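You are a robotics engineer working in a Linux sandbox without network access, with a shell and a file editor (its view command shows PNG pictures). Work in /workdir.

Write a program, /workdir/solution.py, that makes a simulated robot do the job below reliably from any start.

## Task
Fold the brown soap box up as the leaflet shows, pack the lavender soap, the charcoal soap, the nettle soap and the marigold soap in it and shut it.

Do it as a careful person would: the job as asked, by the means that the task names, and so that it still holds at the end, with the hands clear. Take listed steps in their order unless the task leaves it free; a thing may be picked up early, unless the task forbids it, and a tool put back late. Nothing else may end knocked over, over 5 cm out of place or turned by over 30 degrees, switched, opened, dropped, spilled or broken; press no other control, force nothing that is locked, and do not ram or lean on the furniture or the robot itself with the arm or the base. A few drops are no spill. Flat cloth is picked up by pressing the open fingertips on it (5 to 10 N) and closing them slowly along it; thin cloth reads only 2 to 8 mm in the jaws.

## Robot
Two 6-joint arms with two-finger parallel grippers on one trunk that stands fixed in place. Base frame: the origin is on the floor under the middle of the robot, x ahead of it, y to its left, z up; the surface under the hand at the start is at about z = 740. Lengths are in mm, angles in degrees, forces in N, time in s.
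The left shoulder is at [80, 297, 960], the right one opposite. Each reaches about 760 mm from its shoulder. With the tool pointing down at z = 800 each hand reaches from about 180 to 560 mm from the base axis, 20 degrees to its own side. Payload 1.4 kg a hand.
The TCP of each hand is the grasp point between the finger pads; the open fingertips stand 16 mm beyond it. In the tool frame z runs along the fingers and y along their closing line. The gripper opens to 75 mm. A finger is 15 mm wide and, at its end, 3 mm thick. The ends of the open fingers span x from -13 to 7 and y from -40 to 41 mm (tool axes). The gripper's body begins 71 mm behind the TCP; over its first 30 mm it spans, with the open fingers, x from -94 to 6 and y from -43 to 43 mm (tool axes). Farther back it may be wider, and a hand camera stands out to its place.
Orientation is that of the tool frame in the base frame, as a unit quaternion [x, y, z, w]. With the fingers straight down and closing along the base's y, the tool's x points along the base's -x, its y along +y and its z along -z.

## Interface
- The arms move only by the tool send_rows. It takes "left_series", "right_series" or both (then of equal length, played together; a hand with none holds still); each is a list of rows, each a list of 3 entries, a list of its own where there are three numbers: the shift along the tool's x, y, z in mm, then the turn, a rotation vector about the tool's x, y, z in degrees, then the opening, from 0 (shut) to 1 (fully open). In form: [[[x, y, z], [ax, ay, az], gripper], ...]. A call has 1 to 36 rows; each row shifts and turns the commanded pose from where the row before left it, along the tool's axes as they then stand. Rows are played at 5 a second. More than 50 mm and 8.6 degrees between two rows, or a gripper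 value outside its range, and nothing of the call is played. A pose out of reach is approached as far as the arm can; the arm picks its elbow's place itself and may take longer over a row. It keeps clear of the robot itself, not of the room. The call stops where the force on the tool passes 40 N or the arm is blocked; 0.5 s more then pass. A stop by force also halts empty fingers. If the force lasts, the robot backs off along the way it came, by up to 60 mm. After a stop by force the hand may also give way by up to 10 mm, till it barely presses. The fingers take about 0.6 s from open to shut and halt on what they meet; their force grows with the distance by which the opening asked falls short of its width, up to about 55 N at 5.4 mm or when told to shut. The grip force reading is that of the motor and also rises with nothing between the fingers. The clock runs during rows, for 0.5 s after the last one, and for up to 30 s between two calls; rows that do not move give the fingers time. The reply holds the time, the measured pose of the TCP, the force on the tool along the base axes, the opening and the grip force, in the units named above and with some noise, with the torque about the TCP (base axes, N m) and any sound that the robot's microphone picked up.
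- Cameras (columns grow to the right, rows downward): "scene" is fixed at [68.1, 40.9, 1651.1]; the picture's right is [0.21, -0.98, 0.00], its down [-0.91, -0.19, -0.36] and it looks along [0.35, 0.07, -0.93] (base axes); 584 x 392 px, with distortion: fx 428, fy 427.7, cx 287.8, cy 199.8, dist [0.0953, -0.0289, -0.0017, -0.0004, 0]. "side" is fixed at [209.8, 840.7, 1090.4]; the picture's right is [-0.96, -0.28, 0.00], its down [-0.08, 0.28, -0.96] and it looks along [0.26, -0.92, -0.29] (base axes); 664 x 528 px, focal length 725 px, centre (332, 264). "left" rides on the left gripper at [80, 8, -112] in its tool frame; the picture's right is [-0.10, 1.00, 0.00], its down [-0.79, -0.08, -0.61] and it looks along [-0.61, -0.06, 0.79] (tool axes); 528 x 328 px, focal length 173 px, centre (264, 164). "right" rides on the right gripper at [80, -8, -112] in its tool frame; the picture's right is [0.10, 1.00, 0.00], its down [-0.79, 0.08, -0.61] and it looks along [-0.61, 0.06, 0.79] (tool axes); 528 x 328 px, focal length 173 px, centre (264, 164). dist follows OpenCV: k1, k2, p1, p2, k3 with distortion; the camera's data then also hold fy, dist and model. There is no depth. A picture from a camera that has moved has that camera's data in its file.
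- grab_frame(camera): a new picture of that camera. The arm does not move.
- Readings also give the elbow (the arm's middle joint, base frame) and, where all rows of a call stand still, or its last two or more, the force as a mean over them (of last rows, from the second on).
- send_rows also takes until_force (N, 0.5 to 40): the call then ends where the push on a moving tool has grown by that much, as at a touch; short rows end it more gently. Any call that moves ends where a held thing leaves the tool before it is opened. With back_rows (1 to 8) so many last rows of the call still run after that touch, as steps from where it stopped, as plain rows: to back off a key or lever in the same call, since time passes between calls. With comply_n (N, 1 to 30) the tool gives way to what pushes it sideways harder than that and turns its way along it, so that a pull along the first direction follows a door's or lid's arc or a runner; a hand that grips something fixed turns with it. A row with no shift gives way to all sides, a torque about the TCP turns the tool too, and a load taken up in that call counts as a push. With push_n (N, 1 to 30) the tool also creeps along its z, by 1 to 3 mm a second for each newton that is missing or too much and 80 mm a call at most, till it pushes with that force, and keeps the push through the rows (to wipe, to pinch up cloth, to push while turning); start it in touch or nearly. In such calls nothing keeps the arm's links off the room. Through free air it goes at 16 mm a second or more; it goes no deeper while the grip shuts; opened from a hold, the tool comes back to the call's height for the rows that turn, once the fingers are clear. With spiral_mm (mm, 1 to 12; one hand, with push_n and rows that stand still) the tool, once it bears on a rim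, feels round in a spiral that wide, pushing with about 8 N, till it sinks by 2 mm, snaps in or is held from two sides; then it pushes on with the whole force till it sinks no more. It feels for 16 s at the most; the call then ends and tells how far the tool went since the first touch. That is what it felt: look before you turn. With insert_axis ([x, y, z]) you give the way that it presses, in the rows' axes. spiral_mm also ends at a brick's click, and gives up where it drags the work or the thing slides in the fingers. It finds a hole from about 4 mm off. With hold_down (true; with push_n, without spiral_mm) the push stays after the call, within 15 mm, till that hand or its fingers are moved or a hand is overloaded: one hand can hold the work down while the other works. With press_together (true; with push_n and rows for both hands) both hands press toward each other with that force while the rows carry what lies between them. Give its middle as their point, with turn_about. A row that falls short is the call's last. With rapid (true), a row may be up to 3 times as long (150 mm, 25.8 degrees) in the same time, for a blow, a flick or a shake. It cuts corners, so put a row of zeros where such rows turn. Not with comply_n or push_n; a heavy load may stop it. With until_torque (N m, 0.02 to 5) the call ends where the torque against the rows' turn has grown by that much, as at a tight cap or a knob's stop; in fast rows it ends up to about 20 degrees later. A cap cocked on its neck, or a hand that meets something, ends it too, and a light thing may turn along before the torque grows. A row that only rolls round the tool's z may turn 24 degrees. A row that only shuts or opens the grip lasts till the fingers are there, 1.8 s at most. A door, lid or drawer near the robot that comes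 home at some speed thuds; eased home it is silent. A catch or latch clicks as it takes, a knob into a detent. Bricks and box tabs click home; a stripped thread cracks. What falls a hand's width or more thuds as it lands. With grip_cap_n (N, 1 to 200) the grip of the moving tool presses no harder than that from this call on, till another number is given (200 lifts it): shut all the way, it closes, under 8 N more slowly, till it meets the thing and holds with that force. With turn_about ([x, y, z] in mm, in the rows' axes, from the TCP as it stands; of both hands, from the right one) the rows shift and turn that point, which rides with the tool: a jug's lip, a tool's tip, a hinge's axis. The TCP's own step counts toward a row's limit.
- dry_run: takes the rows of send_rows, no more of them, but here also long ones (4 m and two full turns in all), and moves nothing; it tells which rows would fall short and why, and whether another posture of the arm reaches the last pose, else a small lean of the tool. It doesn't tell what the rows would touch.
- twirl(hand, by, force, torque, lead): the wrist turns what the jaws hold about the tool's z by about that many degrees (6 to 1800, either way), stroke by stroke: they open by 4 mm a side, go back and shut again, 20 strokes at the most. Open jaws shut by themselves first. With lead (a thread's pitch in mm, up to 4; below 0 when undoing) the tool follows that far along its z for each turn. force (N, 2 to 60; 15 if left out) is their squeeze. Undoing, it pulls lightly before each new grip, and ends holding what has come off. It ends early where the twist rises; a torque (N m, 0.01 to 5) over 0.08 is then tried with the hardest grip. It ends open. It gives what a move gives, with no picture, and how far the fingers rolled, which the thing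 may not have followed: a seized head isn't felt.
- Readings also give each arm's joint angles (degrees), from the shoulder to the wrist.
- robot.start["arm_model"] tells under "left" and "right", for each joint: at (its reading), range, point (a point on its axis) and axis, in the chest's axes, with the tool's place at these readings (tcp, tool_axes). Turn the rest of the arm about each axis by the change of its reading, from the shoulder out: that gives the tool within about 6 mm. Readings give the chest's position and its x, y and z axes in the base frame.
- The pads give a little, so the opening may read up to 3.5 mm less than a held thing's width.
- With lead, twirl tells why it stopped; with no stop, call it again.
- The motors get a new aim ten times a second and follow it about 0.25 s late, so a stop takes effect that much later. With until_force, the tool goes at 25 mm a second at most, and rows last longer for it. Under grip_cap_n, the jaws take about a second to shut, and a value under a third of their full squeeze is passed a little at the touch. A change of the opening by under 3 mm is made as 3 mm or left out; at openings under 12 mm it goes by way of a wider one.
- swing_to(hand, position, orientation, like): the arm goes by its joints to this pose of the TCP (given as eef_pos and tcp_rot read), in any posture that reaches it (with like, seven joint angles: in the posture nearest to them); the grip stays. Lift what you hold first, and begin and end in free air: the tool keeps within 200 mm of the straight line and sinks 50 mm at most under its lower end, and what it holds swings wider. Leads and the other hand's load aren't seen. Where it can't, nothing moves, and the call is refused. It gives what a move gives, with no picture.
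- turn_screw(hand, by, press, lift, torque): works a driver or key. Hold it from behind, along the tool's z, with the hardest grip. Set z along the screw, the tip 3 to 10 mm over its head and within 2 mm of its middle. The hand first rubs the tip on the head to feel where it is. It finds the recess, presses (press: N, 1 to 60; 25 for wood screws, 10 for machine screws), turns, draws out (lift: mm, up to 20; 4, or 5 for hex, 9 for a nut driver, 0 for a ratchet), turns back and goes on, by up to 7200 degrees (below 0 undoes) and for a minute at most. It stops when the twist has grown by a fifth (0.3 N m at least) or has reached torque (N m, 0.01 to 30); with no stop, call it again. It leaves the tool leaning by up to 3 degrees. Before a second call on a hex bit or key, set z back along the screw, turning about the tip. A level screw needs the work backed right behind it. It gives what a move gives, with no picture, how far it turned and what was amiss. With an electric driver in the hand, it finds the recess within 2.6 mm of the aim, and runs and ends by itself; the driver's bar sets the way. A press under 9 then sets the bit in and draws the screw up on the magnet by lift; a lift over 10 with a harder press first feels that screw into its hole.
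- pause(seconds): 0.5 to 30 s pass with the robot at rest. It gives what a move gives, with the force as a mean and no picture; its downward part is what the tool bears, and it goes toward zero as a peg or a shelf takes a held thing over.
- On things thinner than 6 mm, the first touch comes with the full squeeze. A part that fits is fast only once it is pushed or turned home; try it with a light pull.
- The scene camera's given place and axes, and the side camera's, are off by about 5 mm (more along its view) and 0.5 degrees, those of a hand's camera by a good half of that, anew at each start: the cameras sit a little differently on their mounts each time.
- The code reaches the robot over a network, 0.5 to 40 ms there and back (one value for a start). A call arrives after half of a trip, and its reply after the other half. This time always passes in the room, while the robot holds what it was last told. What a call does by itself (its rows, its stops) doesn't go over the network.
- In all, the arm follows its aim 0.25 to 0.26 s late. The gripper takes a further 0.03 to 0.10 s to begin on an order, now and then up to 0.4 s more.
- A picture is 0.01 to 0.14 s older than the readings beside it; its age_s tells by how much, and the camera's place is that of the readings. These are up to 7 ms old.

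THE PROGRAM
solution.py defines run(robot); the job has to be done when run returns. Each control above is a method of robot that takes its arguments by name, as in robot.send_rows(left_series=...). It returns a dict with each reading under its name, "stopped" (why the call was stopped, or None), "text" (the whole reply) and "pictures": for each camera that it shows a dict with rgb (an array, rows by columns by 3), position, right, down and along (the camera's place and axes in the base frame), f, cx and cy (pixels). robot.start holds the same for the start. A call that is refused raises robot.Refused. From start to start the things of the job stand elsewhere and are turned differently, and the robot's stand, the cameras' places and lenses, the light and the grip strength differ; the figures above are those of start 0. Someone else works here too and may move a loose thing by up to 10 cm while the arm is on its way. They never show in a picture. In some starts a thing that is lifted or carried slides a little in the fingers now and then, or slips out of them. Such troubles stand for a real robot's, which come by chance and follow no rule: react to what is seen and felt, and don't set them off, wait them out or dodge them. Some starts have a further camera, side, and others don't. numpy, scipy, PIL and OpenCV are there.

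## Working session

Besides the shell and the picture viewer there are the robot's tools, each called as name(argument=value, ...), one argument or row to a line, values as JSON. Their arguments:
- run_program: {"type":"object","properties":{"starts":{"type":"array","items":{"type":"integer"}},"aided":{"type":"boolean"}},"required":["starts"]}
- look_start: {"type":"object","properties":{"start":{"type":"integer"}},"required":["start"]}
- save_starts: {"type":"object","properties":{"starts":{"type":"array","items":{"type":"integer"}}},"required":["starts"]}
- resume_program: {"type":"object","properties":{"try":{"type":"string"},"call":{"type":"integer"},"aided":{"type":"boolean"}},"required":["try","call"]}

Start 0 reads:
t: 0.0
left_eef_pos: [297.0, 260.0, 1019.9]
left_tcp_rot: [0.001, 1.0, -0.002, 0.001]
left_force: [0.5, -0.8, -0.3]
left_torque: [0.02, 0.01, 0.02]
left_width: 74.9
left_grasp_force: 0.0
left_joint angles: [8.0, 3.0, 0.0, 92.4, 84.5, 89.8, 7.9]
left_elbow: [92.9, 294.9, 1224.1]
right_eef_pos: [326.4, -74.4, 951.0]
right_tcp_rot: [-0.001, 1.0, -0.001, 0.002]
right_force: [-0.4, -0.4, -0.3]
right_torque: [-0.02, 0.02, -0.04]
right_width: 74.9
right_grasp_force: 0.1
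right_joint angles: [36.1, 24.9, 0.0, 80.7, 74.3, 90.2, 36.0]
right_elbow: [165.9, -223.1, 1199.0]
chest position: [0.1, 0.1, 960.0]
chest axes: [[1.0, 0.0004, 0.0], [-0.0004, 1.0, 0.0], [0.0, 0.0, 1.0]]
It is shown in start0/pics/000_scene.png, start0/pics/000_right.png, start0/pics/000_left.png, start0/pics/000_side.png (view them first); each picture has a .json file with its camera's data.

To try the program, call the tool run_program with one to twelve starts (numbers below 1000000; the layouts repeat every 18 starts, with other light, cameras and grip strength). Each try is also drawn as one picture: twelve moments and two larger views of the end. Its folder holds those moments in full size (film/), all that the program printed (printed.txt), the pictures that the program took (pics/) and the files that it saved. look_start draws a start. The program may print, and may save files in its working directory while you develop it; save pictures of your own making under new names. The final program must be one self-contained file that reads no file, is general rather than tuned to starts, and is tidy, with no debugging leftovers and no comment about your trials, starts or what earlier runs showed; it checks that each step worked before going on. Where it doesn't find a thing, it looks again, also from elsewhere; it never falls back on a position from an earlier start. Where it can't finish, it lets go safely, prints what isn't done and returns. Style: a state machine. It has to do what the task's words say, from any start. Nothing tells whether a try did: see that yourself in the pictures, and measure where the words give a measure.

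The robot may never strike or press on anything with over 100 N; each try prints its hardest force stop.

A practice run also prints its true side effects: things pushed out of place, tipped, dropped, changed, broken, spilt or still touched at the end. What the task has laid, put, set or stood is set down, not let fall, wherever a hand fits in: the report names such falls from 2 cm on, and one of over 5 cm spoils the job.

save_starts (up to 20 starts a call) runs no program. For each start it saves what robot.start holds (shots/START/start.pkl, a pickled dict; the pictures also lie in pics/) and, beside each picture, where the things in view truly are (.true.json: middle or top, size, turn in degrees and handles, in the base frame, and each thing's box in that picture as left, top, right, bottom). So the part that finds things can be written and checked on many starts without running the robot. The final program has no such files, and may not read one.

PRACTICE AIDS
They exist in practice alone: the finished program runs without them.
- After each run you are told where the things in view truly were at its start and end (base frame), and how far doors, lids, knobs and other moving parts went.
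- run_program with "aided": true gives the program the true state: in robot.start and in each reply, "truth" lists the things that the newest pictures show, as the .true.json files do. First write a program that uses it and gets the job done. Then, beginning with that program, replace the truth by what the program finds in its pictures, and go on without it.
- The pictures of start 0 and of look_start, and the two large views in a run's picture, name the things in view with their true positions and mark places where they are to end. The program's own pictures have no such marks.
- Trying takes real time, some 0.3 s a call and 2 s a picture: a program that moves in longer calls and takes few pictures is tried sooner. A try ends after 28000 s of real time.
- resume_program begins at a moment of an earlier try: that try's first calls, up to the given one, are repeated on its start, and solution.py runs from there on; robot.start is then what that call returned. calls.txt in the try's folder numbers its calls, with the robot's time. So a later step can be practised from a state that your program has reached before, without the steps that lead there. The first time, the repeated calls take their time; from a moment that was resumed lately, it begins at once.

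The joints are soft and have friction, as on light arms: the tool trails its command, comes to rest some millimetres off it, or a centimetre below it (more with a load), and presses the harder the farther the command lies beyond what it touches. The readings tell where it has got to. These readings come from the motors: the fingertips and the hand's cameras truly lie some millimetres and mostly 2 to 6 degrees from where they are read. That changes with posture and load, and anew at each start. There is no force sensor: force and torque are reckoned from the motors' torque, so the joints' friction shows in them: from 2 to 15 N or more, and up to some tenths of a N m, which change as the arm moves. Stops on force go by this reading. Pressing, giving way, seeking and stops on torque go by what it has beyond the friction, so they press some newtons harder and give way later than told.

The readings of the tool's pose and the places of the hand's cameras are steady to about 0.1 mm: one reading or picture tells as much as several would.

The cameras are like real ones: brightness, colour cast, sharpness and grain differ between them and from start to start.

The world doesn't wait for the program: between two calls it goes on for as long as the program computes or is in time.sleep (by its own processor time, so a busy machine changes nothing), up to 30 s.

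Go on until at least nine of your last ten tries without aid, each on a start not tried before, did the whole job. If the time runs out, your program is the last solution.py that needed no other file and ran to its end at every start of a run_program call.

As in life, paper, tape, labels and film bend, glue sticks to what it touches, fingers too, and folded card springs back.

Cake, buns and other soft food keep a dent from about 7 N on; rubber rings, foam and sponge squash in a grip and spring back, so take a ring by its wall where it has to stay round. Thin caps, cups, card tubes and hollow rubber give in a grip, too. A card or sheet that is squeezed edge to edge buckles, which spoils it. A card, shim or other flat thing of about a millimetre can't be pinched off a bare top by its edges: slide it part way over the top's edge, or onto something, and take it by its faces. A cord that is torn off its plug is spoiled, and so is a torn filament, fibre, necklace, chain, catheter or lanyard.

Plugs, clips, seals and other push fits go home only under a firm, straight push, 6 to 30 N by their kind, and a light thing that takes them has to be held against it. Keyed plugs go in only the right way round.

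```bash
cd /workdir; ls -laR . | head -50; for f in start0/pics/*.json; do echo $f; cat $f; echo; done; nproc; free -g
```

```text
.:
total 16
drwxr-xr-x  4 agent agent 4096 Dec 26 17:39 .
drwxr-xr-x 22 root  root  4096 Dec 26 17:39 ..
drwxr-xr-x  2 agent agent 4096 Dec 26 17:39 pics
drwxr-xr-x  3 agent agent 4096 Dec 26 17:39 start0

./pics:
total 8
drwxr-xr-x 2 agent agent 4096 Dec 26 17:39 .
drwxr-xr-x 4 agent agent 4096 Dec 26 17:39 ..

./start0:
total 12
drwxr-xr-x 3 agent agent 4096 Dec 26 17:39 .
drwxr-xr-x 4 agent agent 4096 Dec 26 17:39 ..
drwxr-xr-x 2 agent agent 4096 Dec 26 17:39 pics

./start0/pics:
total 1336
drwxr-xr-x 2 agent agent   4096 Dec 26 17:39 .
drwxr-xr-x 3 agent agent   4096 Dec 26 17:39 ..
-rw-r--r-- 1 agent agent    195 Jan  1  1970 000_left.json
-rw-r--r-- 1 agent agent 246585 Jan  1  1970 000_left.png
-rw-r--r-- 1 agent agent    196 Jan  1  1970 000_right.json
-rw-r--r-- 1 agent agent 242699 Jan  1  1970 000_right.png
-rw-r--r-- 1 agent agent    274 Jan  1  1970 000_scene.json
-rw-r--r-- 1 agent agent 322775 Jan  1  1970 000_scene.png
-rw-r--r-- 1 agent agent    196 Jan  1  1970 000_side.json
-rw-r--r-- 1 agent agent 520373 Jan  1  1970 000_side.png
start0/pics/000_left.json
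{"position": [216.2, 268.8, 1130.3], "right": [0.099, 0.995, -0.0038], "down": [0.786, -0.0759, 0.6137], "along": [0.6103, -0.0638, -0.7895], "f": 173.0, "cx": 264.0, "cy": 164.0, "age_s": 0.044}
start0/pics/000_right.json
{"position": [246.8, -81.7, 1060.8], "right": [-0.0992, 0.9951, -0.0021], "down": [0.7845, 0.0795, 0.615], "along": [0.6121, 0.0593, -0.7885], "f": 173.0, "cx": 264.0, "cy": 164.0, "age_s": 0.032}
start0/pics/000_scene.json
{"position": [68.1, 40.9, 1651.1], "right": [0.2059, -0.9786, 0.0], "down": [-0.9147, -0.1924, -0.3554], "along": [0.3477, 0.0732, -0.9347], "f": 428.0, "cx": 287.8, "cy": 199.8, "fy": 427.7, "dist": [0.0953, -0.0289, -0.0017, -0.0004, 0], "model": "radial", "age_s": 0.086}
start0/pics/000_side.json
{"position": [209.8, 840.7, 1090.4], "right": [-0.9609, -0.2769, 0.0], "down": [-0.0816, 0.2832, -0.9556], "along": [0.2646, -0.9182, -0.2947], "f": 725.3, "cx": 332.0, "cy": 264.0, "age_s": 0.08}
2
               total        used        free      shared  buff/cache   available
Mem:               3           0           3           0           0           3
Swap:              0           0           0
```

View /workdir/start0/pics/000_scene.png

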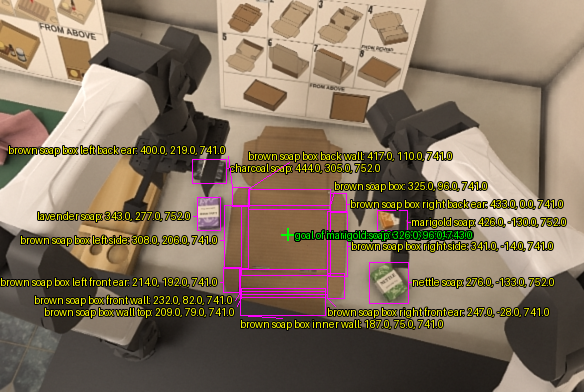

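View /workdir/start0/pics/000_right.png

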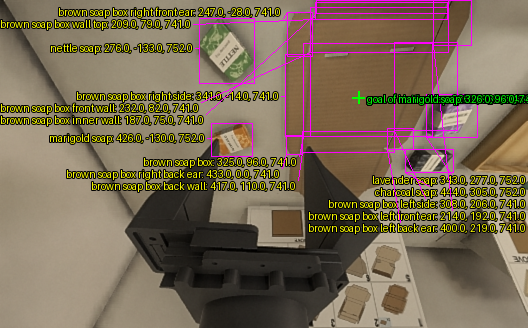

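View /workdir/start0/pics/000_left.png

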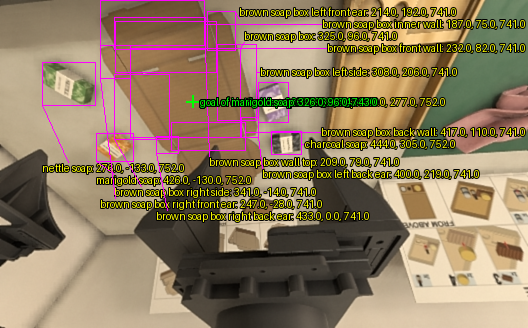

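View /workdir/start0/pics/000_side.png

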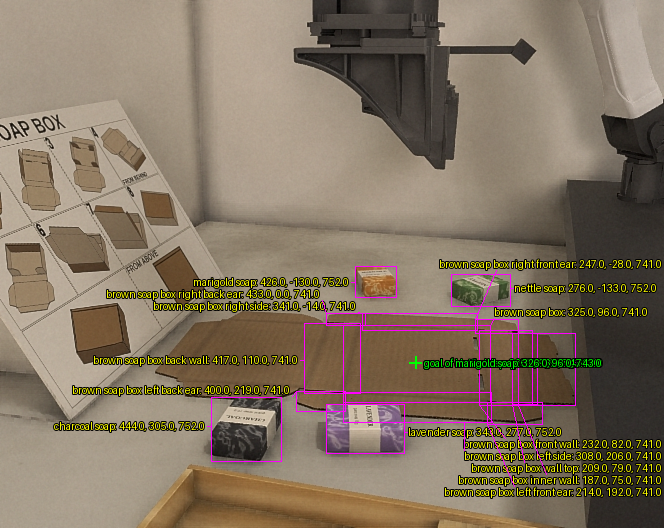

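save_starts(
  starts=[0,1,2,3,4,5,6,7,8,9,10,11,12,13,14,15,16,17],
)

```text
shots/0: start.pkl, pics/000_scene.true.json, pics/000_right.true.json, pics/000_left.true.json, pics/000_side.true.json
shots/1: start.pkl, pics/000_scene.true.json, pics/000_right.true.json, pics/000_left.true.json, pics/000_side.true.json
shots/2: start.pkl, pics/000_scene.true.json, pics/000_right.true.json, pics/000_left.true.json, pics/000_side.true.json
shots/3: start.pkl, pics/000_scene.true.json, pics/000_right.true.json, pics/000_left.true.json, pics/000_side.true.json
shots/4: start.pkl, pics/000_scene.true.json, pics/000_right.true.json, pics/000_left.true.json, pics/000_side.true.json
shots/5: start.pkl, pics/000_scene.true.json, pics/000_right.true.json, pics/000_left.true.json, pics/000_side.true.json
shots/6: start.pkl, pics/000_scene.true.json, pics/000_right.true.json, pics/000_left.true.json, pics/000_side.true.json
shots/7: start.pkl, pics/000_scene.true.json, pics/000_right.true.json, pics/000_left.true.json, pics/000_side.true.json
shots/8: start.pkl, pics/000_scene.true.json, pics/000_right.true.json, pics/000_left.true.json, pics/000_side.true.json
shots/9: start.pkl, pics/000_scene.true.json, pics/000_right.true.json, pics/000_left.true.json, pics/000_side.true.json
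shots/10: start.pkl, pics/000_scene.true.json, pics/000_right.true.json, pics/000_left.true.json, pics/000_side.true.json
shots/11: start.pkl, pics/000_scene.true.json, pics/000_right.true.json, pics/000_left.true.json, pics/000_side.true.json
shots/12: start.pkl, pics/000_scene.true.json, pics/000_right.true.json, pics/000_left.true.json, pics/000_side.true.json
shots/13: start.pkl, pics/000_scene.true.json, pics/000_right.true.json, pics/000_left.true.json, pics/000_side.true.json
shots/14: start.pkl, pics/000_scene.true.json, pics/000_right.true.json, pics/000_left.true.json, pics/000_side.true.json
shots/15: start.pkl, pics/000_scene.true.json, pics/000_right.true.json, pics/000_left.true.json, pics/000_side.true.json
shots/16: start.pkl, pics/000_scene.true.json, pics/000_right.true.json, pics/000_left.true.json, pics/000_side.true.json
shots/17: start.pkl, pics/000_scene.true.json, pics/000_right.true.json, pics/000_left.true.json, pics/000_side.true.json
```

```bash
cd /workdir; ls shots/0 shots/0/pics; cat shots/0/pics/000_scene.true.json; python3 -c "
import pickle
d=pickle.load(open('shots/0/start.pkl','rb'))
for k,v in d.items():
    if k=='pictures':
        for c,p in v.items(): print(c,{a:(b if a!='rgb' else b.shape) for a,b in p.items()})
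    else: print(k,':',v)
"; python3 -V; pip list 2>/dev/null
```

```text
shots/0:
pics
start.pkl

shots/0/pics:
000_left.json
000_left.png
000_left.true.json
000_right.json
000_right.png
000_right.true.json
000_scene.json
000_scene.png
000_scene.true.json
000_side.json
000_side.png
000_side.true.json
{"time_s": 0.0, "things": [{"name": "brown soap box", "centre": [325.0, 96.0, 741.0], "size": [183.0, 148.0, 3.0], "yaw": -82.0, "tilt": 0, "foot_top_z": [740.0, 743.0], "box": [241, 205, 330, 275]}, {"name": "lavender soap", "centre": [343.0, 277.0, 752.0], "size": [68.0, 46.0, 24.0], "yaw": 17.0, "tilt": 0, "foot_top_z": [740.0, 764.0], "box": [197, 197, 220, 230]}, {"name": "brown soap box inside", "top": [326.0, 96.0, 743.0], "size": [156.0, 111.0], "yaw": -82.0}, {"name": "charcoal soap", "centre": [444.0, 305.0, 752.0], "size": [68.0, 46.0, 24.0], "yaw": -85.0, "tilt": 0, "foot_top_z": [740.0, 764.0], "box": [192, 159, 226, 183]}, {"name": "nettle soap", "centre": [276.0, -133.0, 752.0], "size": [68.0, 46.0, 24.0], "yaw": -134.0, "tilt": 0, "foot_top_z": [740.0, 764.0], "box": [369, 262, 408, 303]}, {"name": "marigold soap", "centre": [426.0, -130.0, 752.0], "size": [68.0, 46.0, 24.0], "yaw": 116.0, "tilt": 0, "foot_top_z": [740.0, 764.0], "box": [377, 210, 407, 230]}, {"name": "brown soap box right side", "centre": [341.0, -14.0, 741.0], "moves": "turns", "axis": [-0.99, -0.15, 0.0], "pivot": [338.0, 5.0, 741.0], "now": 0.0, "shut_open": [90.0, 0.0], "box": [327, 211, 347, 276]}, {"name": "brown soap box right front ear", "centre": [247.0, -28.0, 741.0], "handles": [[229.0, -26.0, 741.0]], "moves": "turns", "axis": [-0.15, 0.99, 0.0], "pivot": [271.0, -25.0, 741.0], "now": 0.0, "shut_open": [90.0, 0.0], "box": [327, 273, 344, 298]}, {"name": "brown soap box right back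 ear", "centre": [433.0, 0.0, 741.0], "handles": [[448.0, 6.0, 741.0]], "moves": "turns", "axis": [0.15, -0.99, 0.0], "pivot": [411.0, -4.0, 741.0], "now": 0.0, "shut_open": [90.0, 0.0], "box": [330, 193, 346, 212]}, {"name": "brown soap box front wall", "centre": [232.0, 82.0, 741.0], "moves": "turns", "axis": [-0.15, 0.99, 0.0], "pivot": [251.0, 85.0, 741.0], "now": -0.0, "shut_open": [90.0, 0.0], "box": [239, 269, 327, 294]}, {"name": "brown soap box left side", "centre": [308.0, 206.0, 741.0], "moves": "turns", "axis": [0.99, 0.15, 0.0], "pivot": [311.0, 186.0, 741.0], "now": 0.0, "shut_open": [90.0, 0.0], "box": [224, 205, 248, 268]}, {"name": "brown soap box wall top", "centre": [209.0, 79.0, 741.0], "moves": "turns", "axis": [-0.15, 0.99, 0.0], "pivot": [213.0, 79.0, 741.0], "now": 0.0, "shut_open": [90.0, 0.0], "box": [241, 288, 325, 297]}, {"name": "brown soap box inner wall", "centre": [187.0, 75.0, 741.0], "handles": [[176.0, 74.0, 741.0]], "moves": "turns", "axis": [-0.15, 0.99, 0.0], "pivot": [206.0, 78.0, 741.0], "now": 0.0, "shut_open": [90.0, 0.0], "box": [240, 291, 325, 315]}, {"name": "brown soap box back wall", "centre": [417.0, 110.0, 741.0], "moves": "turns", "axis": [0.15, -0.99, 0.0], "pivot": [398.0, 107.0, 741.0], "now": -0.0, "shut_open": [90.0, 0.0], "box": [248, 189, 330, 209]}, {"name": "brown soap box left front ear", "centre": [214.0, 192.0, 741.0], "handles": [[198.0, 181.0, 741.0]], "moves": "turns", "axis": [-0.15, 0.99, 0.0], "pivot": [238.0, 196.0, 741.0], "now": 0.0, "shut_open": [90.0, 0.0], "box": [223, 267, 240, 292]}, {"name": "brown soap box left back ear", "centre": [400.0, 219.0, 741.0], "handles": [[418.0, 214.0, 741.0]], "moves": "turns", "axis": [0.15, -0.99, 0.0], "pivot": [378.0, 217.0, 741.0], "now": 0.0, "shut_open": [90.0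, 0.0], "box": [232, 187, 249, 206]}]}stopped : None
text : t: 0.0
left_eef_pos: [297.0, 260.0, 1019.9]
left_tcp_rot: [0.001, 1.0, -0.002, 0.001]
left_force: [0.5, -0.8, -0.3]
left_torque: [0.02, 0.01, 0.02]
left_width: 74.9
left_grasp_force: 0.0
left_joint angles: [8.0, 3.0, 0.0, 92.4, 84.5, 89.8, 7.9]
left_elbow: [92.9, 294.9, 1224.1]
right_eef_pos: [326.4, -74.4, 951.0]
right_tcp_rot: [-0.001, 1.0, -0.001, 0.002]
right_force: [-0.4, -0.4, -0.3]
right_torque: [-0.02, 0.02, -0.04]
right_width: 74.9
right_grasp_force: 0.1
right_joint angles: [36.1, 24.9, 0.0, 80.7, 74.3, 90.2, 36.0]
right_elbow: [165.9, -223.1, 1199.0]
chest position: [0.1, 0.1, 960.0]
chest axes: [[1.0, 0.0004, 0.0], [-0.0004, 1.0, 0.0], [0.0, 0.0, 1.0]]
t : 0.0
left_eef_pos : [297.0, 260.0, 1019.9]
left_tcp_rot : [0.001, 1.0, -0.002, 0.001]
left_force : [0.5, -0.8, -0.3]
left_torque : [0.02, 0.01, 0.02]
left_width : 74.9
left_grasp_force : 0.0
left_joint angles : [8.0, 3.0, 0.0, 92.4, 84.5, 89.8, 7.9]
left_elbow : [92.9, 294.9, 1224.1]
right_eef_pos : [326.4, -74.4, 951.0]
right_tcp_rot : [-0.001, 1.0, -0.001, 0.002]
right_force : [-0.4, -0.4, -0.3]
right_torque : [-0.02, 0.02, -0.04]
right_width : 74.9
right_grasp_force : 0.1
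right_joint angles : [36.1, 24.9, 0.0, 80.7, 74.3, 90.2, 36.0]
right_elbow : [165.9, -223.1, 1199.0]
chest position : [0.1, 0.1, 960.0]
chest axes : [[1.0, 0.0004, 0.0], [-0.0004, 1.0, 0.0], [0.0, 0.0, 1.0]]
scene {'position': array([  68.1,   40.9, 1651.1]), 'right': array([ 0.2059, -0.9786,  0.    ]), 'down': array([-0.9147, -0.1924, -0.3554]), 'along': array([ 0.3477,  0.0732, -0.9347]), 'f': 428.0, 'cx': 287.8, 'cy': 199.8, 'fy': 427.7, 'dist': array([ 0.0953, -0.0289, -0.0017, -0.0004,  0.    ]), 'model': 'radial', 'age_s': 0.086, 'rgb': (392, 584, 3)}
right {'position': array([ 246.8,  -81.7, 1060.8]), 'right': array([-0.0992,  0.9951, -0.0021]), 'down': array([0.7845, 0.0795, 0.615 ]), 'along': array([ 0.6121,  0.0593, -0.7885]), 'f': 173.0, 'cx': 264.0, 'cy': 164.0, 'age_s': 0.032, 'rgb': (328, 528, 3)}
left {'position': array([ 216.2,  268.8, 1130.3]), 'right': array([ 0.099 ,  0.995 , -0.0038]), 'down': array([ 0.786 , -0.0759,  0.6137]), 'along': array([ 0.6103, -0.0638, -0.7895]), 'f': 173.0, 'cx': 264.0, 'cy': 164.0, 'age_s': 0.044, 'rgb': (328, 528, 3)}
side {'position': array([ 209.8,  840.7, 1090.4]), 'right': array([-0.9609, -0.2769,  0.    ]), 'down': array([-0.0816,  0.2832, -0.9556]), 'along': array([ 0.2646, -0.9182, -0.2947]), 'f': 725.3, 'cx': 332.0, 'cy': 264.0, 'age_s': 0.08, 'rgb': (528, 664, 3)}
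arm_model : {'left': {'at': [8.03, 3.01, 0.0, 92.37, 84.54, 89.76, 7.9], 'range': [[-148.0, 173.0], [-88.0, 118.0], [0.0, 0.0], [2.0, 175.0], [-88.0, 88.0], [2.0, 178.0], [-118.0, 118.0]], 'point': [[60.0, 300.0, -40.9], [79.8, 297.2, 0.0], [79.8, 297.2, 0.0], [93.5, 295.2, 263.6], [340.6, 260.4, 300.4], [379.8, 254.9, 226.5], [340.8, 260.2, 191.1]], 'axis': [[0.0, 0.0, -1.0], [0.1397, 0.9902, 0.0], [0.0, 0.0, 0.0], [0.1397, 0.9902, 0.0], [0.1397, 0.9902, 0.0], [0.9902, -0.1397, 0.0016], [-0.001, 0.0043, 1.0]], 'slides': [False, False, False, False, False, False, False], 'tcp': [296.9, 259.8, 60.1], 'tool_axes': [[-1.0, 0.0024, -0.001], [0.0024, 1.0, -0.0043], [0.001, -0.0043, -1.0]]}, 'right': {'at': [36.07, 24.88, 0.0, 80.67, 74.34, 90.21, 36.0], 'range': [[-148.0, 173.0], [-88.0, 118.0], [0.0, 0.0], [2.0, 175.0], [-88.0, 88.0], [2.0, 178.0], [-118.0, 118.0]], 'point': [[60.0, -300.0, -40.9], [76.2, -288.2, 0.0], [76.2, -288.2, 0.0], [165.9, -222.8, 239.5], [369.7, -74.3, 231.6], [401.8, -51.0, 157.7], [370.0, -74.3, 122.3]], 'axis': [[0.0, 0.0, 1.0], [-0.5888, 0.8083, 0.0], [0.0, 0.0, 0.0], [-0.5888, 0.8083, 0.0], [-0.5888, 0.8083, 0.0], [-0.8083, -0.5888, -0.0019], [0.0037, -0.0018, -1.0]], 'slides': [False, False, False, False, False, False, False], 'tcp': [326.5, -74.6, -8.9], 'tool_axes': [[-1.0, -0.0014, -0.0037], [-0.0013, 1.0, -0.0019], [0.0037, -0.0018, -1.0]]}}
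Python 3.13.15
```

```bash
cd /workdir; mkdir -p v; cat > mont.py <<'E'
import sys,cv2,numpy as np
def mont(files,out,cols,scale=1.0):
    ims=[cv2.imread(f) if isinstance(f,str) else f for f in files]
    ims=[cv2.resize(i,None,fx=scale,fy=scale,interpolation=cv2.INTER_CUBIC if scale>1 else cv2.INTER_AREA) for i in ims]
    h=max(i.shape[0] for i in ims); w=max(i.shape[1] for i in ims)
    rows=(len(ims)+cols-1)//cols
    M=np.zeros((rows*h,cols*w,3),np.uint8)
    for k,i in enumerate(ims):
        M[(k//cols)*h:(k//cols)*h+i.shape[0],(k%cols)*w:(k%cols)*w+i.shape[1]]=i
    cv2.imwrite(out,M)
if __name__=='__main__':
    mont(sys.argv[4:],sys.argv[1],int(sys.argv[2]),float(sys.argv[3]))
E
python3 mont.py v/a.png 1 2.5 shots/0/pics/000_scene.png
python3 mont.py v/b.png 3 1 $(for i in 1 2 3 4 5 6 7 8 9; do echo shots/$i/pics/000_scene.png; done)
python3 mont.py v/c.png 3 1 $(for i in 10 11 12 13 14 15 16 17; do echo shots/$i/pics/000_scene.png; done)
python3 -c "import cv2,scipy,numpy;print(cv2.__version__,scipy.__version__,numpy.__version__)"; python3 -c "import matplotlib"; python3 -c "import mujoco"
```

```text
4.12.0 1.16.1 2.3.5Traceback (most recent call last):
  File "<string>", line 1, in <module>
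    import matplotlib
ModuleNotFoundError: No module named 'matplotlib'
```

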